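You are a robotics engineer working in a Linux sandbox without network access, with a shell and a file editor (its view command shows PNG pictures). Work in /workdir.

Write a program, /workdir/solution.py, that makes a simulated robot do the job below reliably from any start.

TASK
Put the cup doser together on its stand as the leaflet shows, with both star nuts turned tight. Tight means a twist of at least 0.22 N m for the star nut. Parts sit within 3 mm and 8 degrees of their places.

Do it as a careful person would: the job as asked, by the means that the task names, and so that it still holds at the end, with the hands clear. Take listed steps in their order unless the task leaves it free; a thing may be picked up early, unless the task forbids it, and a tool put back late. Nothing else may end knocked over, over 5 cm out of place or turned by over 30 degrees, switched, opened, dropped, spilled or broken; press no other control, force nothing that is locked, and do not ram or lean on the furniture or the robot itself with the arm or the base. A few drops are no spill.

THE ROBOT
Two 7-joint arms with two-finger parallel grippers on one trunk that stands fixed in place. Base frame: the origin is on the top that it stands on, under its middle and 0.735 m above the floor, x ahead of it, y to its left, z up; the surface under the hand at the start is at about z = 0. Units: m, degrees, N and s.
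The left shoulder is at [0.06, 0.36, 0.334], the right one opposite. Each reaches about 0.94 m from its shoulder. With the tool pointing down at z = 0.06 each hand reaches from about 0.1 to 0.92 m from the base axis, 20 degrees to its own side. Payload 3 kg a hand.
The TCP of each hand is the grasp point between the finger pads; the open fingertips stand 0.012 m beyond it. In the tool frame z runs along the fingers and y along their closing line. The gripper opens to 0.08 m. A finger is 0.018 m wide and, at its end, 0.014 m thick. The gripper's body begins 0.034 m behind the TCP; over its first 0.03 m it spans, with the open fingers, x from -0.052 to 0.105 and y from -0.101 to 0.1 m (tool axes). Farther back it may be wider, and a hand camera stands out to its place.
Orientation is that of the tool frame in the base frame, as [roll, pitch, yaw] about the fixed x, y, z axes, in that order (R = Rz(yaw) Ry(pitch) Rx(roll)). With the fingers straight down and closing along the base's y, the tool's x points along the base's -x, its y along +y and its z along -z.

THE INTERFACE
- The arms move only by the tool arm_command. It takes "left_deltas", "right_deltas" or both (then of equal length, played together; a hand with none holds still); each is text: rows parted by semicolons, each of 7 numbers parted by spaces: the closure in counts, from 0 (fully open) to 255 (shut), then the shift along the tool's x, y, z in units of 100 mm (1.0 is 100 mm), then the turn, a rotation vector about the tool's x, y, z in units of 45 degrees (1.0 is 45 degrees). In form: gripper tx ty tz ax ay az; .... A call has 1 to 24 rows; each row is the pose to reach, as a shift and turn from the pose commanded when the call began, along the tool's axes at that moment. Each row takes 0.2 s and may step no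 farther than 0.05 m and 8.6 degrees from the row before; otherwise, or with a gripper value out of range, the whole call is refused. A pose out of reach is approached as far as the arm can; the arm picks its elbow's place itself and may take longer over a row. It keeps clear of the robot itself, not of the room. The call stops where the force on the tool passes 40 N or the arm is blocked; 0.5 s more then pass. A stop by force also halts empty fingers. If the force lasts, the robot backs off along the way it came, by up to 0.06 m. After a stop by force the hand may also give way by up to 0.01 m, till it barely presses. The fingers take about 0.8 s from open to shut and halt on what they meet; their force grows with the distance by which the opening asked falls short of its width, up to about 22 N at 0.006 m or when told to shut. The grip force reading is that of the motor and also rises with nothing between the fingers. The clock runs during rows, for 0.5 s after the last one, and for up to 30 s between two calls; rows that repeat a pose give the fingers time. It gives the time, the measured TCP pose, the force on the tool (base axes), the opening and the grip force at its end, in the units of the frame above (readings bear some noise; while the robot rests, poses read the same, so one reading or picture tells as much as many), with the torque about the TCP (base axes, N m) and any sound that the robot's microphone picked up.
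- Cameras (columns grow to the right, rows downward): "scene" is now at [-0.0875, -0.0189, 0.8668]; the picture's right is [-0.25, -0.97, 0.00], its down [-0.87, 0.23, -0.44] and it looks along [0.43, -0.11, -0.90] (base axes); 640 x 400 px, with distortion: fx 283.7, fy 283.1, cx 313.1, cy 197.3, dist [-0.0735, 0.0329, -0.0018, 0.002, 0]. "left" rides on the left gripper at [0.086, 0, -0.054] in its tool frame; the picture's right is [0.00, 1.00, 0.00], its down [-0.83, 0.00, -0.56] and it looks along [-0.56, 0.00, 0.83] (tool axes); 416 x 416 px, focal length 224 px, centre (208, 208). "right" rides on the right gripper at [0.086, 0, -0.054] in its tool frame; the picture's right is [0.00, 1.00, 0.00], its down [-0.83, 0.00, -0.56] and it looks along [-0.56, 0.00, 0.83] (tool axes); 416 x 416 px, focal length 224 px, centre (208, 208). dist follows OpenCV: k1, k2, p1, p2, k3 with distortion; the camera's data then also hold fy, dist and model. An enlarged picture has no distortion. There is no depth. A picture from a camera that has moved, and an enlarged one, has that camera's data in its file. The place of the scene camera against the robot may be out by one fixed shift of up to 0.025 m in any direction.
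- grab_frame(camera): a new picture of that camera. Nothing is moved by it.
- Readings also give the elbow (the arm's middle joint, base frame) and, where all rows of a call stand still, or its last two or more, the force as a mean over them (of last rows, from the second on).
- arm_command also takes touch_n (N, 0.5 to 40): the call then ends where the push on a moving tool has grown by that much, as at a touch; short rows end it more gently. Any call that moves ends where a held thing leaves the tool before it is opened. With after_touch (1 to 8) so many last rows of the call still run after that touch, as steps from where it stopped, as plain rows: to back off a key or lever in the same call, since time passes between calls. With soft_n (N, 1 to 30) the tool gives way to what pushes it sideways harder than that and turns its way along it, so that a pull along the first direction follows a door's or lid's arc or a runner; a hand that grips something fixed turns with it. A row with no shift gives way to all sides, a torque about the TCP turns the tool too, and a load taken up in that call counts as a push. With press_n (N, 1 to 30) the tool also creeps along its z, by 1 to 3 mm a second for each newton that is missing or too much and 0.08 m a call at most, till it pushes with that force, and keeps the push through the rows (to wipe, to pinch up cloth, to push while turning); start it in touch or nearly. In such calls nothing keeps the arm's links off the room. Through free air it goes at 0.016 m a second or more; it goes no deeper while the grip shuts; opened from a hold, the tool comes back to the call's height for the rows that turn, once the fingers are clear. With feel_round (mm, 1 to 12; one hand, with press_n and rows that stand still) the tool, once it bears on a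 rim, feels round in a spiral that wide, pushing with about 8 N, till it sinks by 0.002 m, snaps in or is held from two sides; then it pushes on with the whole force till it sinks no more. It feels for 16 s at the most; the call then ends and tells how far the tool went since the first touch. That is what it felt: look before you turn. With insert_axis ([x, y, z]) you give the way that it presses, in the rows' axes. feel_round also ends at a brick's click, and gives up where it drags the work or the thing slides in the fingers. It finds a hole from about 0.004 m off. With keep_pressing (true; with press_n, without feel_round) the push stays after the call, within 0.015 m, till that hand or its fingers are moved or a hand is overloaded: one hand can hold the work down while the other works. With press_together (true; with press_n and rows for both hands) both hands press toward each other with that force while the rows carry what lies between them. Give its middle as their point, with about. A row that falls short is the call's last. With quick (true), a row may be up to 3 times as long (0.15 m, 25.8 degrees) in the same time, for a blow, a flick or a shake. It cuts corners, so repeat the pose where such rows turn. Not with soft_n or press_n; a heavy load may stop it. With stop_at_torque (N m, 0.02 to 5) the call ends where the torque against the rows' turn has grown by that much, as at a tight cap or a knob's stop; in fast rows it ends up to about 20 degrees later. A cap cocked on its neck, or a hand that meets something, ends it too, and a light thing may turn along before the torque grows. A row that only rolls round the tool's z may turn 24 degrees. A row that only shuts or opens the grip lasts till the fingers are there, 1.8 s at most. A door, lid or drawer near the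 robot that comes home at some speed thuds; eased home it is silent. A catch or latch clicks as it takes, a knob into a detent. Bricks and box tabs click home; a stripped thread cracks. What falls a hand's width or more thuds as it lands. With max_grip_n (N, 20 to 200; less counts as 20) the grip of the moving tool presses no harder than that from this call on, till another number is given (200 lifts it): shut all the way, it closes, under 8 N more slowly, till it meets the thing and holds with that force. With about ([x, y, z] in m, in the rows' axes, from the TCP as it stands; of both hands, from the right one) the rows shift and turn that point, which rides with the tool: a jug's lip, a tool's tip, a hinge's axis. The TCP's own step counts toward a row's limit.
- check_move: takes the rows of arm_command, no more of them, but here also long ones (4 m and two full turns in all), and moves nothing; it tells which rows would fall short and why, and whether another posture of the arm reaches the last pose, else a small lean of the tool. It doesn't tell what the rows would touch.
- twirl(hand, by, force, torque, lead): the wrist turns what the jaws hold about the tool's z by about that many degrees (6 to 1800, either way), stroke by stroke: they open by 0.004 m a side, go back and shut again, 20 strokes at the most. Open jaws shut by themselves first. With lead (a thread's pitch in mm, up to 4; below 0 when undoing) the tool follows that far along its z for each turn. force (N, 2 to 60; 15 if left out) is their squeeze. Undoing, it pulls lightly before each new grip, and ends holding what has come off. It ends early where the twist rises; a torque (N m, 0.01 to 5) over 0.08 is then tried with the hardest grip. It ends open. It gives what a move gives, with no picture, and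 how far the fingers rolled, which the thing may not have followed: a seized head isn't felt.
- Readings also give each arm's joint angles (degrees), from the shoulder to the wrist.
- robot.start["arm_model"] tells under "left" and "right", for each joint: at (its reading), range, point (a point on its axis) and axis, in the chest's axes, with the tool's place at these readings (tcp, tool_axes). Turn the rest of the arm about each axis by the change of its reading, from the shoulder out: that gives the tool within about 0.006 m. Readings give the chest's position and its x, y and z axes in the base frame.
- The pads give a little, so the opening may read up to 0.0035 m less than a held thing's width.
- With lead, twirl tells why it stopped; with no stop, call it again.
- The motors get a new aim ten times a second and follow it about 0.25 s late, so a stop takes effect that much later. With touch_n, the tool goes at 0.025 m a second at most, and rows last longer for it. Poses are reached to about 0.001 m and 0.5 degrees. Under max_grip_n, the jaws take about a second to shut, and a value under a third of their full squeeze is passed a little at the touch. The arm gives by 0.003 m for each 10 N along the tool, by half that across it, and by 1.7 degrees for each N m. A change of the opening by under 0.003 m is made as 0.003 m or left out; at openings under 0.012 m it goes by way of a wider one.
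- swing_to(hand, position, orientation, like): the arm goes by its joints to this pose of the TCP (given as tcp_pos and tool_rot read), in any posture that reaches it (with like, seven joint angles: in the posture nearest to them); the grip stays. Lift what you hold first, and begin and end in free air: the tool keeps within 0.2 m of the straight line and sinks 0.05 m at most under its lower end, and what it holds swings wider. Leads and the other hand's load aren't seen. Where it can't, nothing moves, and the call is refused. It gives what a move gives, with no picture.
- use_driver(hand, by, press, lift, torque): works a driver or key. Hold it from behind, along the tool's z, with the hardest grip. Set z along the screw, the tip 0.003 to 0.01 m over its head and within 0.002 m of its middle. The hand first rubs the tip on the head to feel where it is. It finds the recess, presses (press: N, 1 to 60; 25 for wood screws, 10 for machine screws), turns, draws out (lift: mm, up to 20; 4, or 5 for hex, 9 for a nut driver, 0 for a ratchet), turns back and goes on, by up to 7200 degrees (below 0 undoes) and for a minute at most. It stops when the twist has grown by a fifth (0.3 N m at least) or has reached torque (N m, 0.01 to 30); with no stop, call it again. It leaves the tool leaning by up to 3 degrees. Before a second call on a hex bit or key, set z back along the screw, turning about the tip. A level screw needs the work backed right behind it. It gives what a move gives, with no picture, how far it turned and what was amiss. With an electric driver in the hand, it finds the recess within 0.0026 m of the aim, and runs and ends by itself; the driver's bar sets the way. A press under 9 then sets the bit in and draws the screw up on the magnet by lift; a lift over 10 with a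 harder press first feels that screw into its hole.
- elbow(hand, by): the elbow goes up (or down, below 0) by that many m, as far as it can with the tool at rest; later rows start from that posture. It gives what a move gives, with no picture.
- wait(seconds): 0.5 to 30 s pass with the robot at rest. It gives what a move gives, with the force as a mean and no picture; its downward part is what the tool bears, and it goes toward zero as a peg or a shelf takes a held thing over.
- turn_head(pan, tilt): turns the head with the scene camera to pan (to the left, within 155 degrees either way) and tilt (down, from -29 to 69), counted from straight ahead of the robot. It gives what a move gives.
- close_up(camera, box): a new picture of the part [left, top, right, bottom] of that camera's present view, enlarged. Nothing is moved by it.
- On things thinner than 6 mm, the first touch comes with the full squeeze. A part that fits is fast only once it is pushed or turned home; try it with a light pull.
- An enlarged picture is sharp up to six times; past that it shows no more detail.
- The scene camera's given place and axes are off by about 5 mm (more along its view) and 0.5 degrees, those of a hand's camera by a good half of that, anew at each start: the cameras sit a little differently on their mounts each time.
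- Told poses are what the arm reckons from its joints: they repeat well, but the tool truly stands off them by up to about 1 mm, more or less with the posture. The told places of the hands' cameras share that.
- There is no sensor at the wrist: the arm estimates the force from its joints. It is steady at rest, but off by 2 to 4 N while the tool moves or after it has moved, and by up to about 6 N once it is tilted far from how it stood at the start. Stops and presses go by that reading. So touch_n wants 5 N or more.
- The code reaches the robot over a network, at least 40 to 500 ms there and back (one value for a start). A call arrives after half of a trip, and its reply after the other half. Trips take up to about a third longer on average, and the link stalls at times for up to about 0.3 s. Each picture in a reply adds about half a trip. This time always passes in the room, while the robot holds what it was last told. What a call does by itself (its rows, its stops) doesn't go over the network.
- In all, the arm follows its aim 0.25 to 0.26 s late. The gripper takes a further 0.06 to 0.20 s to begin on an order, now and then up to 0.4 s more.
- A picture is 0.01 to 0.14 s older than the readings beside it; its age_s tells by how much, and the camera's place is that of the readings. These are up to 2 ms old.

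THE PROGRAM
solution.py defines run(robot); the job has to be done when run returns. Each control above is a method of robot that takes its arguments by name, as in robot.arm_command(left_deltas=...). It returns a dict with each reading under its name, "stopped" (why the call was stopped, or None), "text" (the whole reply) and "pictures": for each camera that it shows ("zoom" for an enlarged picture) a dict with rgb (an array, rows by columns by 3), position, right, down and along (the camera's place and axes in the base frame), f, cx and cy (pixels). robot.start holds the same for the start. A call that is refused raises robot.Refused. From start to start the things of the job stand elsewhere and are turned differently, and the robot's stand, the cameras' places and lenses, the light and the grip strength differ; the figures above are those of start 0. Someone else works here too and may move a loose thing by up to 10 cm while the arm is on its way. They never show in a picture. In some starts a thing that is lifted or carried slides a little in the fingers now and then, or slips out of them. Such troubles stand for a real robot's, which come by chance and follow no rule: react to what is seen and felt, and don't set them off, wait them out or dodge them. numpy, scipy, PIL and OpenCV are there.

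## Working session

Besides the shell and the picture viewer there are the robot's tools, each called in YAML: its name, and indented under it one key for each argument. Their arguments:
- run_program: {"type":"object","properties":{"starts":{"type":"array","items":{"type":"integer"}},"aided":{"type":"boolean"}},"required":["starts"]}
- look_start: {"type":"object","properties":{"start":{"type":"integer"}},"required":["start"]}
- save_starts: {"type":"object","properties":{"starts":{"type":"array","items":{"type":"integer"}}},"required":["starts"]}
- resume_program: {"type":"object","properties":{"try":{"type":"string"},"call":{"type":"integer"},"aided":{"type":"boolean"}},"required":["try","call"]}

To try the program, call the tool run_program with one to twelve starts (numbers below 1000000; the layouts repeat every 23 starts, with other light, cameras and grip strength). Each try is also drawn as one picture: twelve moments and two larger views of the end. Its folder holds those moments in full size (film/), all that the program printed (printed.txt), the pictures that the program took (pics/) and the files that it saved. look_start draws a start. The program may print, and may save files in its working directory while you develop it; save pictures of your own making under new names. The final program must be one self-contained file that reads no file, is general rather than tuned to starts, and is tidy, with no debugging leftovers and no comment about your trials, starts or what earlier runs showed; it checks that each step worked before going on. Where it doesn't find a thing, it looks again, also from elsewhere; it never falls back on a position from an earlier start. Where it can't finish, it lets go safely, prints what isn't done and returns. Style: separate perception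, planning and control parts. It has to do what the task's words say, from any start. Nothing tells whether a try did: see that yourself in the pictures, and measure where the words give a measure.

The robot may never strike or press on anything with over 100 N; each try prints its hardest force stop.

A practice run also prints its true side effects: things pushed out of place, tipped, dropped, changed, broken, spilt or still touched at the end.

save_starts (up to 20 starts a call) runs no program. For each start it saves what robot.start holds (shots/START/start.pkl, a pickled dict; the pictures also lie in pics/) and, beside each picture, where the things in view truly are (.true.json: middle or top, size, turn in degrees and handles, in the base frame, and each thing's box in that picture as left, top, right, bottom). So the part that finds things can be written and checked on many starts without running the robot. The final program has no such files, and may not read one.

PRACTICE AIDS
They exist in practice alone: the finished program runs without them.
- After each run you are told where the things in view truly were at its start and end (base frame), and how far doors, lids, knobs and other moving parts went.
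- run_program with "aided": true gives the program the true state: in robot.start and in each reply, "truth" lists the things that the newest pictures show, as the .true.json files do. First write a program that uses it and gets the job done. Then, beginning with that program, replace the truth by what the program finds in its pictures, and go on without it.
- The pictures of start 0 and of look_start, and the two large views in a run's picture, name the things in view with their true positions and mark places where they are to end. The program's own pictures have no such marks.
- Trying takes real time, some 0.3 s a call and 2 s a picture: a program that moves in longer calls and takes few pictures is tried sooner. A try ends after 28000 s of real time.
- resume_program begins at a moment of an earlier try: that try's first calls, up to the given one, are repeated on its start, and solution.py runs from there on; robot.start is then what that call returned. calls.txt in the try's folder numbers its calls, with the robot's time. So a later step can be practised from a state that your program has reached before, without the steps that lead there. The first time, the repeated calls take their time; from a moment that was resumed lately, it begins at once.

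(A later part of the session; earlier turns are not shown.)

```bash
cd /workdir && cat src/p2_perception.py
```

```text
# --------------------------------------------------------------------------------------
# Perception
# --------------------------------------------------------------------------------------

class Picture:
    """A picture without distortion, with its camera's pose in the base frame."""

    def __init__(self, rgb, pose, focal, centre):
        self.rgb, self.pose, self.focal, self.centre = rgb, pose, focal, np.array(centre)
        self.size = np.array(rgb.shape[1::-1])
        self.smooth = cv2.GaussianBlur(rgb.astype(np.float32), (0, 0), 0.8)
        dx, dy = (cv2.Sobel(self.smooth, cv2.CV_32F, *order, scale=1 / 8) for order in ((1, 0), (0, 1)))
        energy = (dx * dx + dy * dy).sum(2)
        self.noise = max(1.0, 1.5 * np.sqrt(np.median(energy)))
        # Edge direction as a doubled angle, so that the sign of the contrast does not matter.
        self.field = (((dx * dx - dy * dy).sum(2) + 2j * (dx * dy).sum(2))
                      / (energy + (2.5 * self.noise) ** 2)).astype(np.complex64)

    @classmethod
    def from_reply(cls, data):
        axes = Rotation.from_matrix(np.c_[data['right'], data['down'], data['along']]).as_matrix()
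        return cls(np.asarray(data['rgb']), make_pose(data['position'], axes), data['f'],
                   (data['cx'] - 0.5, data['cy'] - 0.5))

    @property
    def eye(self):
        return self.pose[:3, 3]

    def seen_from(self, pose):
        picture = copy.copy(self)
        picture.pose = pose
        return picture

    def reduced(self, point, pixel):
        """This picture, made coarser if a pixel covers less than `pixel` at the point."""
        scale = self.pixel_size(point) / pixel
        if scale > 0.8:
            return self
        rgb = cv2.resize(self.rgb, None, fx=scale, fy=scale, interpolation=cv2.INTER_AREA)
        return Picture(rgb, self.pose, self.focal * scale, (self.centre + 0.5) * scale - 0.5)

    def pixel_size(self, point):
        return max((point - self.eye) @ self.pose[:3, 2], 0.02) / self.focal

    def project(self, points):
        local = apply(inverse(self.pose), points)
        return self.centre + self.focal * local[..., :2] / np.maximum(local[..., 2:], 1e-3)

    def contains(self, pixels, border=2):
        return np.all((pixels > border) & (pixels < self.size - 1 - border), axis=-1)

    def on_plane(self, pixel, z):
        """Where a pixel's ray meets a level plane."""
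        ray = self.pose[:3, :3] @ np.r_[(pixel - self.centre) / self.focal, 1]
        return self.eye + ray * (z - self.eye[2]) / min(ray[2], -1e-3)

    def normals(self, points, directions):
        along = self.project(points + 0.1 * MM * directions) - self.project(points)
        return np.c_[along[:, 1], -along[:, 0]] / (np.hypot(*along.T)[:, None] + 1e-12)

    def unhidden(self, points, bodies, grow=0.5 * MM):
        free = self.contains(self.project(points))
        for body in bodies:
            if free.any():
                local = inverse(body.pose)
                free[free] = ~body.shape.hides(apply(local, points[free]), apply(local, self.eye), grow)
        return free

    def edges(self, body, others=()):
        """The edge points of a body that show, their directions, and their share of all that face the camera."""
        eye = apply(inverse(body.pose), self.eye)
        points, directions = body.shape.edges(eye)
        facing = ~body.shape.hides(points, eye, -0.3 * MM)
        points, directions = apply(body.pose, points[facing]), directions[facing] @ body.pose[:3, :3].T
        free = self.unhidden(points, others)
        return points[free], directions[free], free.mean()

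    def masks(self):
        """For each colour, how well each pixel has it. Glare may be brass or orange."""
        hue, saturation, value = cv2.split(cv2.cvtColor(self.smooth / 255, cv2.COLOR_RGB2HSV))
        green = (hue > 80) & (hue < 185) & (saturation > 0.12) & (value > 0.15)
        level, tint = (np.median(value[green]), np.median(saturation[green])) if green.mean() > 0.02 else (0.5, 0.25)
        strong = (saturation > 0.4) & (value > 0.12)
        dark = (value < 0.62 * level) & ~(strong & ~green)
        glare = 0.4 * ((value > 0.97) & (saturation < 0.45) & ~green)
        masks = {'red': strong & ((hue < 12) | (hue > 340)), 'blue': (saturation > 0.3) & (hue > 195) & (hue < 250),
                 'orange': np.maximum(strong & (hue >= 10) & (hue < 35), glare),
                 'brass': np.maximum(strong & (hue >= 33) & (hue < 75), glare),
                 'dark': dark, 'grey': dark | (saturation < 0.65 * tint),
                 'pale': (saturation < 0.25) & (value > 0.6 * level) & ~(green & (value < 1.2 * level))}
        return {colour: mask.astype(np.float32) for colour, mask in masks.items()}

    def silhouette(self, body):
        region = np.zeros(self.rgb.shape[:2], np.uint8)
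        for block in body.shape.blocks:
            pixels = np.clip(self.project(apply(body.pose, block.surface)), -4000, 4000)
            cv2.fillConvexPoly(region, cv2.convexHull(np.round(pixels).astype(np.int32)), 1)
        return region > 0

    def colour_share(self, body):
        """How much of the area that a part covers has its colour."""
        region = self.silhouette(body)
        return self.masks[body.kind.colour][region].mean() if region.any() else 0.0


def sample(image, pixels):
    pixels = pixels.astype(np.float32)
    return cv2.remap(image, pixels[..., 0], pixels[..., 1], cv2.INTER_LINEAR, borderMode=cv2.BORDER_REPLICATE)


def edge_offsets(picture, pixels, normals, reach):
    """Offsets and strengths of the colour steps that lie across each edge point, within `reach` pixels."""
    steps = np.arange(-reach - 1, reach + 1.01, 0.5)
    across = pixels[:, None] + normals[:, None] * steps[:, None]
    along = np.c_[-normals[:, 1], normals[:, 0]][:, None]
    rows = [sample(picture.smooth, across + k * along) for k in (-1, 0, 1)]
    profile = sum(rows) / 3
    slope = np.linalg.norm(profile[:, 2:] - profile[:, :-2], axis=2)
    drift = np.linalg.norm(rows[2] - rows[0], axis=2)[:, 2:-2] / 2
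    before, here, after = slope[:, :-2], slope[:, 1:-1], slope[:, 2:]
    peak = (here >= before) & (here > after) & (here > 1.2 * picture.noise) & (drift < 0.6 * here)
    offsets = steps[2:-2] + 0.25 * (before - after) / np.minimum(before - 2 * here + after, -1e-6)
    return np.where(peak, offsets, 0), peak * here ** 2 / (here ** 2 + (3 * picture.noise) ** 2)


@dataclass
class Match:
    picture: Picture
    body: Body
    support: float    # how well the picture's edges bear out the model's, from 0 to 1
    shown: float      # the share of the model's edges that is in view

    def colour(self):
        return self.picture.colour_share(self.body)

    @property
    def likely(self):
        """Good enough for a part that is expected there."""
        return self.support > 0.72 - 0.3 * self.shown and self.shown > 0.3 and self.colour > 0.4 * self.body.kind.share

    @property
    def sure(self):
        return self.likely and self.colour > self.body.kind.share

    @property
    def merit(self):
        return self.support * min(1, 0.4 + self.shown) + 0.3 * min(self.colour, 0.5)


@dataclass
class Play:
    """How far a pose may be from the one expected: along and about the given axes, at a pivot."""
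    along: tuple
    about: tuple
    axes: np.ndarray = None
    pivot: np.ndarray = None


def fit(picture, body, play, others=(), expected=None, reach=2 * MM):
    """Moves a body, within its play about the expected pose, until its edges lie on the picture's."""
    expected = body.pose if expected is None else expected
    axes = np.eye(3) if play.axes is None else play.axes
    pivot = apply(inverse(expected), apply(expected, body.shape.middle) if play.pivot is None else play.pivot)
    # The last unknown is the model's scale, as blur makes outlines look a little larger or smaller.
    stiffness = 1 / np.r_[play.along, play.about, 0.1 * MM / body.shape.radius] ** 2
    pixel = picture.pixel_size(body.middle)
    tolerance, noise = max(0.9, 0.35 * MM / pixel), max(1.0, 0.4 * MM / pixel)
    pose, scale, support, shown = body.pose, 0.0, 0.0, 0.0
    for width in (max(2.5, reach / pixel), max(2.5, reach / pixel / 2), max(2, 2 * tolerance)):
        points, directions, shown = picture.edges(body.moved(pose), others)
        if len(points) < 12:
            return Match(picture, body.moved(pose), 0.0, 0.0)
        local, normals = apply(inverse(pose), points) - pivot, picture.normals(points, directions)
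        origin = picture.project(apply(pose, pivot + local * (1 + scale)))
        offsets, strengths = edge_offsets(picture, origin, normals, width)
        for window in np.geomspace(width, max(tolerance, width / 3), 4):
            centre = apply(pose, pivot)
            arms = local @ pose[:3, :3].T * (1 + scale)
            pixels = picture.project(centre + arms)
            gaps = offsets - ((pixels - origin) * normals).sum(1)[:, None]
            weights = strengths / (1 + (gaps / window) ** 2) ** 2
            nearest = np.arange(len(gaps)), weights.argmax(1)
            gaps, weights = gaps[nearest], weights[nearest]
            depth = (centre + arms - picture.eye) @ picture.pose[:3, 2]
            gradient = (np.c_[picture.focal * normals, -((pixels - picture.centre) * normals).sum(1)]
                        @ picture.pose[:3, :3].T / depth[:, None])
            jacobian = np.c_[gradient @ axes, np.radians(np.cross(arms, gradient)) @ axes, (gradient * arms).sum(1)]
            error = np.r_[(centre - apply(expected, pivot)) @ axes, rotation_vector(pose @ inverse(expected)) @ axes, scale]
            weighted = jacobian.T * weights / noise ** 2
            step = np.linalg.solve(weighted @ jacobian + np.diag(stiffness), weighted @ gaps - stiffness * error)
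            pose = make_pose(centre + axes @ step[:3], spin(axes @ step[3:6])) @ shift(*-centre) @ pose
            scale += step[6]
        support = (strengths * np.exp(-0.5 * ((offsets - (jacobian @ step + ((pixels - origin) * normals).sum(1))[:, None])
                                              / tolerance) ** 2)).max(1).mean()
    return Match(picture, body.moved(pose), support, shown)


def sweep(picture, body, reach, others=()):
    """Slides a body's edges over the picture by up to `reach` pixels; gives the score of each shift."""
    points, directions, _ = picture.edges(body, others)
    scores = np.zeros((2 * reach + 1,) * 2, np.float32)
    if len(points) < 12:
        return scores
    chosen = np.linspace(0, len(points) - 1, min(len(points), 110)).astype(int)
    points, normals = points[chosen], picture.normals(points[chosen], directions[chosen])
    field = np.pad(picture.field, reach)
    for (u, v), wanted in zip(np.round(picture.project(points)).astype(int), (normals @ [1, -1j]) ** 2):
        scores += (field[v:v + 2 * reach + 1, u:u + 2 * reach + 1] * np.complex64(wanted)).real
    return scores / len(points)


def best_shifts(picture, body, reach, least, others=()):
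    """The level shifts of a body at which its edges match best, as (score, body) pairs."""
    scores = sweep(picture, body, reach, others)
    peaks = np.argwhere((scores >= cv2.dilate(scores, np.ones((9, 9)))) & (scores > least))
    middle = body.middle
    return [(scores[v, u], body.moved(shift(*picture.on_plane(picture.project(middle) + (u - reach, v - reach), middle[2])
                                            - middle) @ body.pose)) for v, u in peaks]


ON_TABLE = Play((0.02, 0.02, 1.5 * MM), (0.3, 0.3, 20))
UNDER_HAND = Play((0.02, 0.02, 0.5 * MM), (0.2, 0.2, 20))


def rest_poses(kind, tilt):
    """The poses at the origin in which a part with that tilt looks different."""
    repeats = 1 if tilt % 180 else kind.symmetry
    yaws = np.arange(0, 360 / repeats, np.degrees(3.5 * MM / kind.shape.radius)) if repeats else [0]
    return [grounded(kind, turn(z=yaw) @ turn(y=tilt)) for yaw in yaws]


def anywhere(place, slack):
    return np.hypot(place[0] - 0.1, max(abs(place[1]) - 0.36, 0)) < 0.9 + slack and place[0] > -0.15 - slack


def search(picture, kind, rests, wanted=anywhere, others=(), cell=0.07, play=ON_TABLE):
    """Looks all over a picture for a kind of thing in any of its rest poses, at places that are `wanted`."""
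    reach = max(8, int(cell * picture.focal))
    colour = cv2.integral(picture.masks[kind.colour])
    found = []
    for pixel in itertools.product(*(np.arange(reach, size + reach, 2 * reach) for size in picture.size)):
        pixel = np.minimum(pixel, picture.size - reach)
        place = picture.on_plane(pixel, apply(rests[0], kind.shape.middle)[2])
        extent = kind.shape.radius / picture.pixel_size(place)
        (u0, v0), (u1, v1) = np.clip([pixel - reach - extent / 2, pixel + reach + extent / 2], 0, picture.size).astype(int)
        coloured = colour[v1, u1] - colour[v0, u1] - colour[v1, u0] + colour[v0, u0]
        if coloured < 0.08 * extent ** 2 or not wanted(place, 1.5 * cell * np.linalg.norm(place - picture.eye)):
            continue
        for rest in rests:
            middle = apply(rest, kind.shape.middle)
            body = part_at(kind, shift(*picture.on_plane(pixel, middle[2]) - middle) @ rest)
            found += best_shifts(picture, body, reach, 0.27)
    matches, tried = [], []
    for _, body in sorted(found, key=lambda pair: -pair[0]):
        crowded = sum(np.linalg.norm(body.middle - middle) < kind.shape.radius / 2 for middle in tried) >= 3
        if not crowded and wanted(body.middle, 0) and picture.colour_share(body) > 0.7 * kind.share:
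            tried.append(body.middle)
            matches.append(fit(picture, body, play, others))
    return [match for match in matches if match.sure]


def overlap(a, b):
    """Whether two bodies claim the same room."""
    distance = np.linalg.norm(a.middle - b.middle)
    if distance > a.shape.radius + b.shape.radius:
        return False
    return distance < min(a.shape.radius, b.shape.radius) / 2 or any(
        one.shape.distance(apply(inverse(one.pose), np.vstack([other.surface, other.middle])), 0) < -3 * MM
        for one, other in ((a, b), (b, a)))


def explained(match, body):
    """Whether a match claims the room of a body, or much of the same part of the picture."""
    if np.linalg.norm(match.body.middle - body.middle) > 0.1 + body.shape.radius:
        return False
    return overlap(match.body, body) or match.picture.silhouette(body)[match.picture.silhouette(match.body)].mean() > 0.4


def best_apart(matches, taken=()):
    """Keeps, of the matches that exclude each other, the one that is best borne out."""
    kept = []
    for match in sorted(matches, key=lambda match: -match.merit):
        if not (any(overlap(match.body, body) for body in taken) or any(explained(match, other.body) for other in kept)):
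            kept.append(match)
    return kept


def find_parts(pictures, others, kinds, tumbled=False):
    return best_apart([match for picture in pictures for kind in kinds for tilt in (kind.tumbles if tumbled else [0])
                       for match in search(picture, kind, rest_poses(kind, tilt), others=others)], others)


def locate(picture, body, play, others=(), reach=0.015, poses=None):
    """Finds a body that is expected within `reach` of its pose, or of one of several poses."""
    coarse = picture.reduced(body.middle, 0.6 * MM)
    pixels = int(reach / coarse.pixel_size(body.middle)) + 1
    shifts = [pair for pose in poses or [body.pose] for pair in best_shifts(coarse, body.moved(pose), pixels, 0.1, others)]
    starts = [body] + [start for _, start in sorted(shifts, key=lambda pair: -pair[0])[:12 if poses else 3]
                       if not close(start.pose, body.pose, 1.5 * MM, 0.5)]
    return max((fit(picture, start, play, others) for start in starts), key=lambda match: match.support)


def find_stand(overview):
    """Finds the stand by its round pad, then by the whole of it."""
    pads = best_apart(search(overview, Kind('pad', Shape(STAND.blocks[1]), 'pale', 0.4), [np.eye(4)]))
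    matches = []
    for pad in pads[:6]:
        turned = [Body(STAND, shift(*pad.body.pose[:3, 3]) @ turn(z=angle)) for angle in range(0, 360, 3)]
        best = max(turned, key=lambda body: sweep(overview, body, 1).max())
        matches.append(fit(overview, best, Play((0.02, 0.02, 0.01), (0.3, 0.3, 20))))
    return max((match for match in matches if match.support > 0.45), key=lambda match: match.support, default=None)


def find_leaflets(overview):
    rests = [turn(z=angle) @ LEAFLET_SLOPE for angle in range(-40, 41, 4)]
    matches = search(overview, Kind('leaflet', LEAFLET, 'pale', 0.7), rests, play=Play((0.05, 0.05, 0.005), (1, 1, 20)))
    return [match.body for match in best_apart(matches) if match.support > 0.5]


def calibrate(views, stand):
    """From matches of the stand seen from several sides: how the camera sits on its mount, and the stand's pose."""
    samples = []
    for view in views:
        points, directions, _ = view.picture.edges(view.body)
        samples.append((view.picture, apply(inverse(view.body.pose), points), view.picture.project(points),
                        view.picture.normals(points, directions)))

    def unpack(x):
        return (make_pose(x[:3] * MM, spin(x[3:6])),
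                make_pose(stand.pose[:3, 3] * (1, 1, 0) + x[6:9] * MM, spin(x[9:12]) @ spin([0, 0, heading(stand.pose)])))

    def residuals(x):
        mount, pose = unpack(x)
        gaps = [((picture.project(apply(picture.pose @ inverse(picture.pose @ mount) @ pose, points)) - pixels)
                 * normals).sum(1) for picture, points, pixels, normals in samples]
        return np.concatenate(gaps + [x / (3, 3, 4, 0.4, 0.4, 0.4, 50, 50, 0.05, 0.03, 0.03, 20)])

    mount, pose = unpack(least_squares(residuals, np.zeros(12)).x)
    return mount, stand.moved(pose)
```

```bash
cd /workdir && cat src/p3_planning.py
```

```text
# --------------------------------------------------------------------------------------
# Planning
# --------------------------------------------------------------------------------------

CAMERA = np.array([0.086, 0, -0.054])       # a hand's camera and its line of sight, in the tool frame
SIGHT = np.array([-0.5624, 0, 0.8269])
FINGERTIP = 12 * MM                         # beyond the TCP
RELEASE = 3 * MM                            # how far each finger opens to let go
FIRST_TURN = 240                            # of a nut, before the fingers let go of it
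PARKED = np.array([-90, 5, 0, 95, 0, 80, 0.0])


def about_z(angles):
    cos, sin, zero = np.cos(angles), np.sin(angles), np.zeros_like(angles)
    return np.stack([cos, -sin, zero, sin, cos, zero, zero, zero, zero + 1], -1).reshape(*np.shape(angles), 3, 3)


def about_y(angles):
    cos, sin, zero = np.cos(angles), np.sin(angles), np.zeros_like(angles)
    return np.stack([cos, zero, sin, zero, zero + 1, zero, -sin, zero, cos], -1).reshape(*np.shape(angles), 3, 3)


def pointing_down(yaw, tilt=0.0):
    """A tool orientation. With no yaw its camera is on the robot's side; tilt lowers the camera."""
    return turn(z=yaw) @ turn(y=180 - tilt)


class Chain:
    """The kinematics of one arm; the left arm mirrors the right one."""
    LOW = np.array([-164, -99, -164, 6, -164, -33, -209.0])
    HIGH = np.array([164, 99, 164, 174, 164, 179, 119.0])
    UPPER_ARM, FOREARM, HAND = np.array([[0.0825, 0, 0.316], [-0.0825, 0, 0.384], [-0.088, 0, 0.207]])

    def __init__(self, side):
        mirror = 1 if side == 'right' else -1
        self.shoulder = np.array([0.06, -0.36 * mirror, 0.334])
        self.signs = np.array([mirror, 1] * 3 + [mirror])

    def forward(self, joints):
        """The tool's pose, and points along the middle of the arm."""
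        q = np.radians(joints * self.signs)
        upper = about_z(q[0]) @ about_y(q[1]) @ about_z(q[2])
        fore = upper @ about_y(q[3])
        hand = fore @ about_z(q[4]) @ about_y(q[5])
        elbow = self.shoulder + upper @ self.UPPER_ARM
        wrist = elbow + fore @ self.FOREARM
        links = np.vstack([elbow, np.linspace(elbow + fore[:, 0] * self.FOREARM[0], wrist, 6)])
        return make_pose(wrist + hand @ self.HAND, hand @ about_z(q[6])), links

    def postures(self, pose):
        """Joint angles that reach a pose clear of the mast, for many angles of the last joint."""
        q7 = np.radians(np.arange(self.LOW[6], self.HIGH[6], 1.5)) * self.signs[6]
        hand = pose[:3, :3] @ about_z(-q7)
        reach = pose[:3, 3] - hand @ self.HAND - self.shoulder
        a, b = np.linalg.norm(self.UPPER_ARM), np.linalg.norm(self.FOREARM)
        bend = np.arcsin(self.UPPER_ARM[0] / a) - np.arcsin(self.FOREARM[0] / b)
        local = np.einsum('nji,nj->ni', hand, reach)
        found = []
        with np.errstate(invalid='ignore'):
            q4 = np.arccos(((reach ** 2).sum(1) - a * a - b * b) / (2 * a * b)) + bend
            fore = self.UPPER_ARM @ about_y(q4) + self.FOREARM
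            spread = np.arccos(fore[:, 2] / np.hypot(local[:, 0], local[:, 2]))
            for q6 in np.arctan2(-local[:, 0], local[:, 2]) + [spread, -spread]:
                turned = np.einsum('nij,nj->ni', about_y(q6), local)
                q5 = np.arctan2(fore[:, 1], fore[:, 0]) - np.arctan2(turned[:, 1], turned[:, 0])
                upper = hand @ about_y(-q6) @ about_z(-q5) @ about_y(-q4)
                forearm = self.shoulder + np.linspace(upper @ self.UPPER_ARM, reach, 7)
                clear = np.hypot(forearm[..., 0] - mast_x(forearm[..., 2]), forearm[..., 1]).min(0) > 0.125
                found += [np.c_[np.arctan2(k * upper[:, 1, 2], k * upper[:, 0, 2]), k * np.arccos(upper[:, 2, 2]),
                                np.arctan2(k * upper[:, 2, 1], -k * upper[:, 2, 0]), q4, q5, q6, q7][clear]
                          for k in (1, -1)]
            joints = np.degrees(np.vstack(found)) * self.signs
            joints[:, :6] = (joints[:, :6] + 180) % 360 - 180
            return joints[(self.slack(joints) > 2) & (np.abs(joints[:, [2, 4]]).max(1) < 100)]

    def swing(self, start, end, step=0.04, angle=7.5):
        """The tool's poses after the start of a swing by the joints, easing in and out."""
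        poses = [self.forward(joints)[0] for joints in np.linspace(start, end, 25)]
        rows = np.cumsum([0] + [max(np.divide(apart(a, b), (step, angle))) + 1e-6 for a, b in zip(poses, poses[1:])])
        speeds = np.r_[0.3, 0.65, np.ones(max(0, int(np.ceil(rows[-1] - 1.9)))), 0.65, 0.3]
        shares = np.interp(np.cumsum(speeds) / speeds.sum() * rows[-1], rows, np.linspace(0, 1, 25))
        return [self.forward(start + share * (end - start))[0] for share in shares]

    def slack(self, joints):
        return np.minimum(joints - self.LOW, self.HIGH - joints).min(-1)

    @staticmethod
    def swivel(joints):
        """How far the plane of the arm leans from the vertical."""
        return np.degrees(np.arcsin(np.sin(np.radians(joints[..., 1:3])).prod(-1)))

    def strain(self, joints):
        """How awkward a posture is: near a joint's limit, twisted or stretched."""
        return (0.3 * np.maximum(15 - self.slack(joints), 0) + 0.1 * np.maximum(55 - joints[..., 3], 0)
                + 0.8 * np.maximum(np.abs(self.swivel(joints)) - 22, 0)
                + np.abs(joints - (0, 0, 0, 0, 0, 0, -45)) @ (0.006, 0, 0.02, 0, 0.02, 0, 0.006))

    def posture(self, pose, near=None):
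        """The least awkward posture that reaches a pose, or one near to a given posture."""
        options = self.postures(pose)
        if not len(options):
            return None
        cost = self.strain(options) + (0 if near is None else 0.1 * np.linalg.norm(options - near, axis=1))
        return options[cost.argmin()]

    def follow(self, poses):
        """Postures for poses in a row, with no jump between them."""
        joints = []
        for pose in poses:
            posture = self.posture(pose, *joints[-1:])
            if posture is None or (joints and np.abs(posture - joints[-1]).max() > 45):
                return None
            joints.append(posture)
        return np.array(joints)


class Space:
    """The table and everything on it that an arm has to keep clear of."""

    def __init__(self, bodies):
        self.tree = cKDTree(np.vstack([body.surface for body in bodies]))

    def gap(self, body, limit=0.015):
        near = self.tree.data[self.tree.query_ball_point(body.middle, body.shape.radius + limit)]
        return body.shape.distance(apply(inverse(body.pose), near), limit)

    def tool_gap(self, tool, riders, limit=0.015):
        """The least gap around the bodies that ride with the tool, which are given in its frame."""
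        return min(self.gap(rider.moved(tool @ rider.pose), limit) for rider in riders)

    def arm_gap(self, chain, joints):
        """The least gap around an arm's links, also to the shoulder of the other arm as it is parked."""
        tool, links = chain.forward(joints)
        hand = apply(tool, [(0, 0.07, -0.09), (0, -0.07, -0.09), (0, 0, -0.16), (0, 0, -0.22), (0, 0, -0.28)])
        offsets = np.vstack([links, hand]) - chain.shoulder * (1, -1, 1)
        offsets[:, 0] -= np.clip(offsets[:, 0], -0.105, 0.105)
        return min(self.tree.query(links)[0].min() - 0.075, links[:, 2].min() - 0.08,
                   (np.linalg.norm(offsets, axis=1) - np.repeat([0.16, 0.126], [len(links), len(hand)])).min())


def hand_at(opening, pose=np.eye(4)):
    return Body(hand_shape(round(opening, 3)), pose)


@dataclass
class Approach:
    """A straight way in through `poses`, begun in `posture`."""
    side: str
    poses: list
    posture: np.ndarray
    cost: float


def approach(side, space, poses, cost=0.0):
    chain = Chain(side)
    joints = chain.follow(poses) if cost < np.inf else None
    if joints is None or min(space.arm_gap(chain, posture) for posture in joints) < 0:
        return None
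    return Approach(side, poses, joints[0], cost + chain.strain(joints).max())


def cheapest(options):
    return min((option for option in options if option), key=lambda option: option.cost, default=None)


def tightness(gap):
    """The cost of passing something at a small gap."""
    return 25 * (max(0.0, 1 - gap / 0.015)) ** 2


def way_gap(space, poses, riders):
    """The least gap on the way through poses, tried from its far end, where it is tightest."""
    way = poses[:1] + [pose for a, b in zip(poses, poses[1:]) for pose in between(a, b, 0.03, 15)]
    gap = np.inf
    for pose in reversed(way):
        gap = min(gap, space.tool_gap(pose, riders))
        if gap < 0:
            break
    return gap


def clearance(chain, space, joints, riders):
    tool = chain.forward(joints)[0]
    lowest = min(apply(tool, rider.surface)[:, 2].min() for rider in riders)
    return min(space.tool_gap(tool, riders, 0.03), space.arm_gap(chain, joints) + 0.02, lowest - 0.01)


def detours(a, halfway, b):
    """Lists of poses to go by between two others, each with how far along the way it lies; the shortest first."""
    straight = make_pose((a[:3, 3] + b[:3, 3]) / 2, halfway[:3, :3])
    yield []
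    for rise in (0.03, 0.07, 0.12, 0.2):
        up = shift(z=rise)
        first, last = (0, up @ a), (1, up @ b)
        middles = [(0.5, up @ halfway), (0.5, up @ straight)]
        yield from ([middles[0]], [middles[1]], [first], [last], [first, last], [first, middles[1], last])
        for angle in range(0, 360, 60):
            aside = shift(*0.1 * unit(angle), rise)
            yield from ([(0.5, aside @ straight)], [(0, aside @ a)], [(1, aside @ b)], [first, (0.5, aside @ straight), last])


def route(chain, space, start, end, riders):
    """The postures to swing through from one posture to another, over or around whatever is in the way."""
    ends = [(chain.forward(joints)[0], clearance(chain, space, joints, riders) - 3 * MM) for joints in (start, end)]

    def clear(first, second, margin):
        count = int(np.abs(second - first) @ (0.6, 0.6, 0.4, 0.5, 0.25, 0.25, 0.12) / 1.3) + 2
        for share in sorted(np.linspace(0, 1, count), key=lambda share: abs(share - 0.5)):
            joints = first + share * (second - first)
            tool = chain.forward(joints)[0]
            needed = min(margin, *(gap + 0.12 * apart(tool, pose)[0] for pose, gap in ends))
            if clearance(chain, space, joints, riders) < needed:
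                return False
        return True

    for margin in (0.025, 0.012):
        for detour in detours(ends[0][0], chain.forward((start + end) / 2)[0], ends[1][0]):
            stops = [start, *(chain.posture(pose, start + share * (end - start)) for share, pose in detour), end]
            if all(stop is not None for stop in stops) and all(clear(*pair, margin) for pair in zip(stops, stops[1:])):
                return stops[1:]
    return None


def hidden_share(points, tool, bodies):
    """How much of the points the bodies hide from the camera of a tool at that pose."""
    eye = apply(tool, CAMERA)
    return np.any([body.shape.hides(apply(inverse(body.pose), points), apply(inverse(body.pose), eye), 0)
                   for body in bodies], axis=0).mean()


def viewpoints(space, point, distance, bodies):
    """The clear poses from which a hand's camera sees the table around a point, with their costs."""
    around = point + at_height(0.06 * unit(np.arange(0, 360, 45)), 0)
    found = []
    for yaw, tilt in itertools.product(range(0, 360, 30), (-20, 0, 15)):
        tool = pointing_down(yaw, tilt)
        tool = shift(*point - apply(tool, CAMERA + distance * SIGHT)) @ tool
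        if space.tool_gap(tool, [hand_at(0.08)], 0.04) > 0.035:
            found.append((10 * hidden_share(around, tool, bodies) + 0.03 * abs(tilt + 15), tool))
    return found


@dataclass
class Grip:
    """A way to take a part: the poses above it, just over it and around it."""
    poses: list
    width: float
    opening: float
    cost: float


def holds(part, makeshift):
    """Where the fingers can close on a part: a point on its top face, the hand's yaws there, and the width."""
    kind, tipped = part.kind, lean(part.pose)
    top, around = np.array([0, 0, kind.shape.height]), range(0, 360, 30 if kind is NUT else 10 if makeshift else 15)
    if tipped >= 135:
        yield np.zeros(3), around, 2 * kind.shape.blocks[0].outline.radius
    elif tipped > 45 or kind is SCRAPER:
        yield top, (0, 180), kind.width
    else:
        yield top, around, kind.width
    if kind is SCRAPER and makeshift:
        yield from ((top + (x * MM, 0, 0), (0, 180), 14 * MM) for x in (-30, -55))
        yield from ((top + (0, y * MM, 0), (90, 270), kind.width) for y in (-18.2, 18.2))


def grip_at(part, space, point, attitude, width):
    """The roomiest clear grip on a point of a part's top face; `attitude` turns the tool and shifts it aside."""
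    tipped = lean(part.pose)
    top, inward = apply(part.pose, point), part.pose[:3, 2] * (1 if tipped >= 135 else -1)
    tilt = 180 - lean(attitude)
    for play, overlap, cost in ((7 * MM, part.kind.overlap, 0), (4 * MM, part.kind.overlap, 4), (4 * MM, 5.5 * MM, 8)):
        tool = shift(*top + inward * overlap / 2) @ attitude @ shift(z=overlap / 2 - FINGERTIP)
        hand = hand_at(width + 2 * play)
        tool = shift(z=max(0, 2 * MM - apply(tool, hand.surface)[:, 2].min())) @ tool
        x, _, z = apply(inverse(tool), top + inward * 3.5 * MM)
        if abs(x) > 7.5 * MM or z > FINGERTIP - 0.5 * MM or space.tool_gap(tool, [hand]) < 3 * MM:
            continue
        near = tool @ shift(z=-overlap - 0.012 - 0.0003 * tilt - (45 < tipped < 135) * width / 3)
        above = near @ shift(z=-max(0.05, 0.115 - near[2, 3]))
        gap = way_gap(space, [above, near, tool], [hand])
        if gap > 3 * MM and hand.shape.distance(apply(inverse(tool), part.surface), 1) > 2 * MM:
            left_over = lean(standing(part.moved(inverse(tool) @ part.pose))) if tipped > 45 else 0
            return Grip([above, near, tool], width, width + 2 * play, cost + tightness(gap) + left_over)
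    return None


def grips(part, space, slant=None):
    """The clear ways to take a part from above. With a slant they are makeshifts, for putting it down elsewhere."""
    facing = turn(z=heading(part.pose @ turn(y=-lean(part.pose))))
    tilt, aside = slant or (0, 0)
    found = []
    for number, (point, yaws, width) in enumerate(holds(part, makeshift=slant is not None)):
        for yaw in yaws:
            grip = grip_at(part, space, point, facing @ pointing_down(yaw, tilt) @ shift(aside * MM), width)
            if grip:
                grip.cost += 2 * number + slant_cost((tilt, aside))
                found.append(grip)
    return found


def slant_cost(slant):
    return 0.1 * abs(slant[0]) + abs(slant[1])


# Tilts of the tool, each with a shift along its x axis in millimetres; the best first.
SLANTS = sorted(itertools.product((0, -10, 10, -17, 17, -24, 24, -32, 30, -42), (0, -5.5, 5.5)), key=slant_cost)


def held_squarely(load):
    """Whether a part sits upright in the middle of the fingers."""
    top = apply(load.pose, (0, 0, load.shape.height))
    return lean(load.pose) > 168 and np.hypot(*top[:2]) < 8 * MM and top[2] < FINGERTIP - 3 * MM


def standing(load):
    """The pose, as near to upright as the hand allows, in which its load can be stood on the table."""
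    hand = hand_at(load.kind.width + 0.014)
    needed = np.degrees(np.arctan2(-load.pose[0, 2], -load.pose[2, 2]))
    for tilt in np.linspace(np.clip(needed, -56, 56), 0, 20):
        pose = grounded(load.kind, pointing_down(0, tilt) @ load.pose)
        if apply(pose @ inverse(load.pose), hand.surface)[:, 2].min() > 1.5 * MM:
            break
    return shift(*-pose[:2, 3]) @ pose


def fittings(seat, place, space, held):
    """The clear ways to bring a part, held at `held` in the tool's frame, to its place.

    Each is a cost and the tool's poses above the stand, at the mouth of the seat, and as far down as the hand can go;
    for a nut, those of its first turn follow.
    """
    kind = seat.kind
    hand = hand_at(kind.width + 2 * RELEASE)
    found = []
    for yaw in headings_alike(kind):
        seated = place @ turn(z=yaw) @ inverse(held)
        for short in np.arange(0, seat.depth - 0.012, 0.002):
            gap = space.tool_gap(shift(z=short) @ seated, [hand])
            if gap > 2.5 * MM:
                poses = [shift(z=z) @ seated for z in (0.145 - place[2, 3], seat.depth + 3 * MM, short)]
                if kind is NUT:
                    poses += [poses[1] @ turn(z=angle) for angle in range(30, FIRST_TURN + 1, 30)]
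                gap = way_gap(space, poses, [hand])
                if gap > 2.5 * MM:
                    found.append((tightness(gap) + 1000 * short, poses))
                break
    return found


def headings_alike(kind):
    return np.arange(0, 360, 360 / kind.symmetry if kind.symmetry and kind is not NUT else 15)
```

```bash
cd /workdir && cat src/p4_control.py
```

```text
# --------------------------------------------------------------------------------------
# Control
# --------------------------------------------------------------------------------------

class Setback(Exception):
    """A step did not work; the job draws back, looks again and takes another run at it."""
    weight = 1      # how many attempts it uses up


class Slip(Setback):
    """A part has left the fingers."""

    def __init__(self, kind):
        super().__init__(f'the {kind.name} slipped out of the fingers')
        self.kind = kind


class Failure(Setback):
    """A step did not work, even after all that could be done about it."""
    weight = 4


class OutOfReach(Setback):
    """The arm cannot go the way that was chosen."""
    weight = 0.25


class Link:
    """The robot, with its latest readings."""

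    def __init__(self, robot):
        self.robot, self.readings = robot, robot.start

    def call(self, control, **arguments):
        try:
            reply = getattr(self.robot, control)(**arguments)
        except self.robot.Refused as refusal:
            raise Setback(f'{control} was refused: {refusal}') from refusal
        if 'left_tcp_pos' in reply:
            self.readings = reply
        return reply

    def close_up(self, camera, box):
        reply = self.call('close_up', camera=camera, box=[int(side) for side in box])
        return Picture.from_reply(reply['pictures']['zoom'])


def closure_for(opening):
    return int(np.clip(round(255 * (1 - opening / 0.08)), 0, 255))


class Arm:
    VIEW, FOCAL = 416, 224
    ROWS = 22

    def __init__(self, link, side):
        self.link, self.side, self.chain = link, side, Chain(side)
        self.closure = closure_for(self.width)
        self.commanded = self.pose      # rows count from this pose
        self.mount = None               # how the camera truly sits, once that has been measured
        self.load = None                # the part between the fingers, in the tool frame
        self.shut_width = 0.0

    def reading(self, name):
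        return self.link.readings[f'{self.side}_{name}']

    @property
    def pose(self):
        return make_pose(self.reading('tcp_pos'), Rotation.from_euler('xyz', self.reading('tool_rot'), True).as_matrix())

    @property
    def height(self):
        return self.reading('tcp_pos')[2]

    @property
    def stopped(self):
        return bool(self.link.readings.get('stopped'))

    @property
    def joints(self):
        return np.array(self.reading('joint angles'))

    @property
    def width(self):
        return self.reading('width')

    @property
    def parked(self):
        return apart(self.pose, self.chain.forward(PARKED)[0])[0] < 0.03

    @property
    def riders(self):
        return [hand_at(self.width)] + ([self.load] if self.load else [])

    @property
    def carried(self):
        return self.load.moved(self.pose @ self.load.pose)

    @property
    def fingers(self):
        """What of the hand can hide things from its own camera."""
        return Body(Shape(*hand_at(self.width).shape.blocks[:7]), self.pose)

    def act(self, control, **arguments):
        """A control that finds its own way, after which the tool is commanded to where it stands."""
        reply = self.link.call(control, hand=self.side, **arguments)
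        self.commanded = self.pose
        return reply

    def deltas(self, poses):
        """Poses as rows. Their turns run on past half a turn, so that each is reached the short way from the last."""
        rows, turned = [], np.zeros(3)
        for step in inverse(self.commanded) @ np.array(poses):
            vector = rotation_vector(step)
            turned = min(vector, vector * (1 - 360 / (np.linalg.norm(vector) + 1e-9)),
                         key=lambda option: np.linalg.norm(option - turned))
            rows.append(f'{self.closure} ' + ' '.join(f'{number:.5f}' for number in (*step[:3, 3] / 0.1, *turned / 45)))
        return {f'{self.side}_deltas': ';'.join(rows)}

    def can_follow(self, way):
        """Asks the robot whether the arm would get through the poses."""
        sample = way[::-int(np.ceil(len(way) / self.ROWS))][::-1]
        return f'{self.side} hand would fall short' not in self.link.call('check_move', **self.deltas(sample))

    def rows(self, poses, **options):
        """Plays poses, one to a row. Tells whether the tool got to the last without being stopped."""
        self.link.call('arm_command', **self.deltas(poses), **options)
        arrived = not self.stopped and close(self.pose, poses[-1], 6 * MM, 2.5)
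        self.commanded = blend(poses[-1], self.pose, 0.3) if arrived else self.pose
        self.check_load()
        return arrived

    def follow(self, way, **options):
        """Plays any number of poses, catching up where the tool falls a little short. Tells whether it got through."""
        for first in range(0, len(way), self.ROWS):
            part = way[first:first + self.ROWS]
            goal = part[-1]
            if not self.rows(part + [goal], **options):
                if self.stopped or not close(self.pose, goal, 0.04, 10):
                    return False
                if not self.rows(between(self.pose, goal, 0.01, 3) + [goal], **options):
                    return False
        return True

    def move(self, *poses, step=0.02, **options):
        """Goes along straight lines through the poses. Tells whether it got there."""
        return self.follow([pose for a, b in zip([self.commanded, *poses], poses) for pose in between(a, b, step, 7)],
                           **options)

    def go(self, *poses, step=0.02, **options):
        if not self.move(*poses, step=step, **options):
            raise Setback(f'the {self.side} hand was stopped on its way')

    def rise_to(self, level):
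        self.go(at_level(self.commanded, level))

    def settle(self, pose):
        """Goes to a nearby pose as exactly as the arm can."""
        for _ in range(3):
            if not close(self.pose, pose, 0.35 * MM, 0.4):
                self.go(pose, step=0.01)

    def push_down(self, level, step, force, sway_about=None):
        """Lowers the tool toward a level until it meets a force, and leaves it resting there.

        With `sway_about`, it also turns to and fro about that pose's z axis.
        """
        drop = self.commanded[2, 3] - level
        way = between(self.commanded, shift(z=-drop) @ self.commanded, max(step, drop / self.ROWS), 7)
        if sway_about is not None:
            way = [sway_about @ turn(z=2 * np.sin(row * np.pi / 4)) @ inverse(sway_about) @ pose
                   for row, pose in enumerate(way)]
        self.rows(way + way[-1:], touch_n=force)
        if not self.stopped and self.height > level + 2 * MM:
            self.commanded = way[-1]
            self.rows([at_level(way[-1], self.height)] * 2)

    def feel_way_in(self):
        """Presses the load down on a rim and feels round until it sinks."""
        self.rows([self.commanded] * 3, press_n=8, feel_round=3, insert_axis=(-self.pose[2, :3]).tolist())
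        self.commanded = self.pose

    def start_thread(self, degrees):
        """Turns the load clockwise on a stud without letting go. Tells whether a light pull then finds it caught."""
        start = self.commanded
        self.rows([start @ turn(z=angle) for angle in np.arange(0, degrees + 1, 15)], press_n=5)
        resting = self.commanded = at_level(start @ turn(z=degrees), self.height)
        self.rows([shift(z=rise * MM) @ resting for rise in (2, 4, 6, 8, 8)])
        caught = self.height < resting[2, 3] + 2.5 * MM
        self.commanded = shift(z=8 * MM) @ resting
        self.rows([shift(z=2 * MM) @ resting] * 2)
        return caught

    def swing(self, stops):
        """Swings through postures, bringing the elbow along wherever rows leave it behind. Tells whether it got through."""
        postures = [self.joints]
        for stop in stops:
            swivels = self.chain.swivel(np.linspace(postures[-1], stop, 9))
            postures.extend(np.linspace(postures[-1], stop, 2 + int(np.ptp(swivels) / 15))[1:])
        for start, end in zip(postures, postures[1:]):
            way = self.chain.swing(start, end)
            if not self.can_follow(way):
                if not self.swing_to(self.chain.forward(end)[0], end):
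                    return False
            elif not self.follow(way):
                raise Setback(f'the {self.side} arm was stopped on its way')
            if np.linalg.norm(self.chain.forward(self.joints)[1][0] - self.chain.forward(end)[1][0]) > 0.07:
                self.straighten(end)
        return True

    def swing_to(self, pose, like):
        """Leaves it to the robot to go by the joints to a pose, in a posture like the given one. Tells whether it did."""
        try:
            self.act('swing_to', position=pose[:3, 3].tolist(), like=like.tolist(),
                     orientation=Rotation.from_matrix(pose[:3, :3]).as_euler('xyz', True).tolist())
        except Setback:
            return False
        self.check_load()
        return close(self.pose, pose, 0.01, 3)

    def retreat(self):
        """Goes to the parked posture where no way there is known, from above everything on the table."""
        self.move(at_level(self.commanded, max(self.height, 0.38)), touch_n=20)
        if not self.swing_to(self.chain.forward(PARKED)[0], PARKED):
            raise Setback(f'the {self.side} arm cannot get out of the way')

    def straighten(self, posture):
        """Brings the elbow to where a posture has it, in steps so small that the tool keeps its place."""
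        start, pose = self.joints, self.pose
        stray = apart(self.chain.forward((start + posture) / 2)[0], self.chain.forward(start)[0])[0]
        for like in np.linspace(start, posture, 2 + int(np.sqrt(stray / (6 * MM))))[1:]:
            if not self.swing_to(pose, like):
                break

    def open(self, opening):
        self.load = None
        if self.closure != closure_for(opening):
            self.closure = closure_for(opening)
            self.rows([self.commanded])

    def shut(self):
        self.closure = 255
        self.rows([self.commanded])
        self.shut_width = self.width

    def check_load(self):
        if self.load and self.width < self.shut_width - 0.009:
            kind, self.load = self.load.kind, None
            raise Slip(kind)

    def look(self, points=None):
        """A picture from the hand's camera, enlarged to the given points."""
        box = [0, 0, self.VIEW, self.VIEW]
        if points is not None:
            offsets = apply(inverse(self.pose), points) - CAMERA
            pixels = (self.VIEW / 2 + self.FOCAL * offsets @ np.c_[(0, 1, 0), np.cross(SIGHT, (0, 1, 0))]
                      / np.maximum(offsets @ SIGHT, 0.01)[:, None])
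            half = np.clip(np.ptp(pixels, axis=0).max() / 2 + 14, 45, self.VIEW / 2)
            middle = np.clip((pixels.min(0) + pixels.max(0)) / 2, half, self.VIEW - half)
            corner = np.round(middle - half)
            box = [*corner, *np.minimum(corner + int(2 * half), self.VIEW)]
        picture = self.link.close_up(self.side, box)
        # The camera is placed by the tool's reading, so that what it sees is in the frame in which the arm moves.
        pose = make_pose(apply(self.pose, CAMERA), picture.pose[:3, :3])
        return picture.seen_from(pose if self.mount is None else pose @ self.mount)

    def twirl(self, degrees, lead, torque):
        """Screws on what is between the fingers. Gives the reason why that stopped early, if it did."""
        self.load = None
        reply = self.act('twirl', by=degrees, lead=lead, torque=torque)
        self.closure = closure_for(self.width)
        return reply['stopped']


class Head:
    VIEWS = [(0, 65), (-15, 60), (15, 60), (0, 50)]     # pan and tilt
    SIZE, TILE = np.array([640, 400]), np.array([213, 133])

    def __init__(self, link):
        self.link, self.views = link, itertools.cycle(self.VIEWS)
        self.error = np.eye(4)      # from the told place of the camera to its true one

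    def turn_to_next_view(self):
        pan, tilt = next(self.views)
        self.link.call('turn_head', pan=pan, tilt=tilt)

    def overview(self):
        return self.link.close_up('scene', (0, 0, *self.SIZE))

    def close_up(self, pixel):
        corner = np.clip(np.round(pixel - self.TILE / 2), 0, self.SIZE - self.TILE)
        return self.link.close_up('scene', (*corner, *corner + self.TILE))

    def tiles(self):
        pictures = [self.close_up(np.array([u, v])) for v in (141, 236) for u in (136, 258, 380, 502)]
        return [picture.seen_from(self.error @ picture.pose) for picture in pictures]
```

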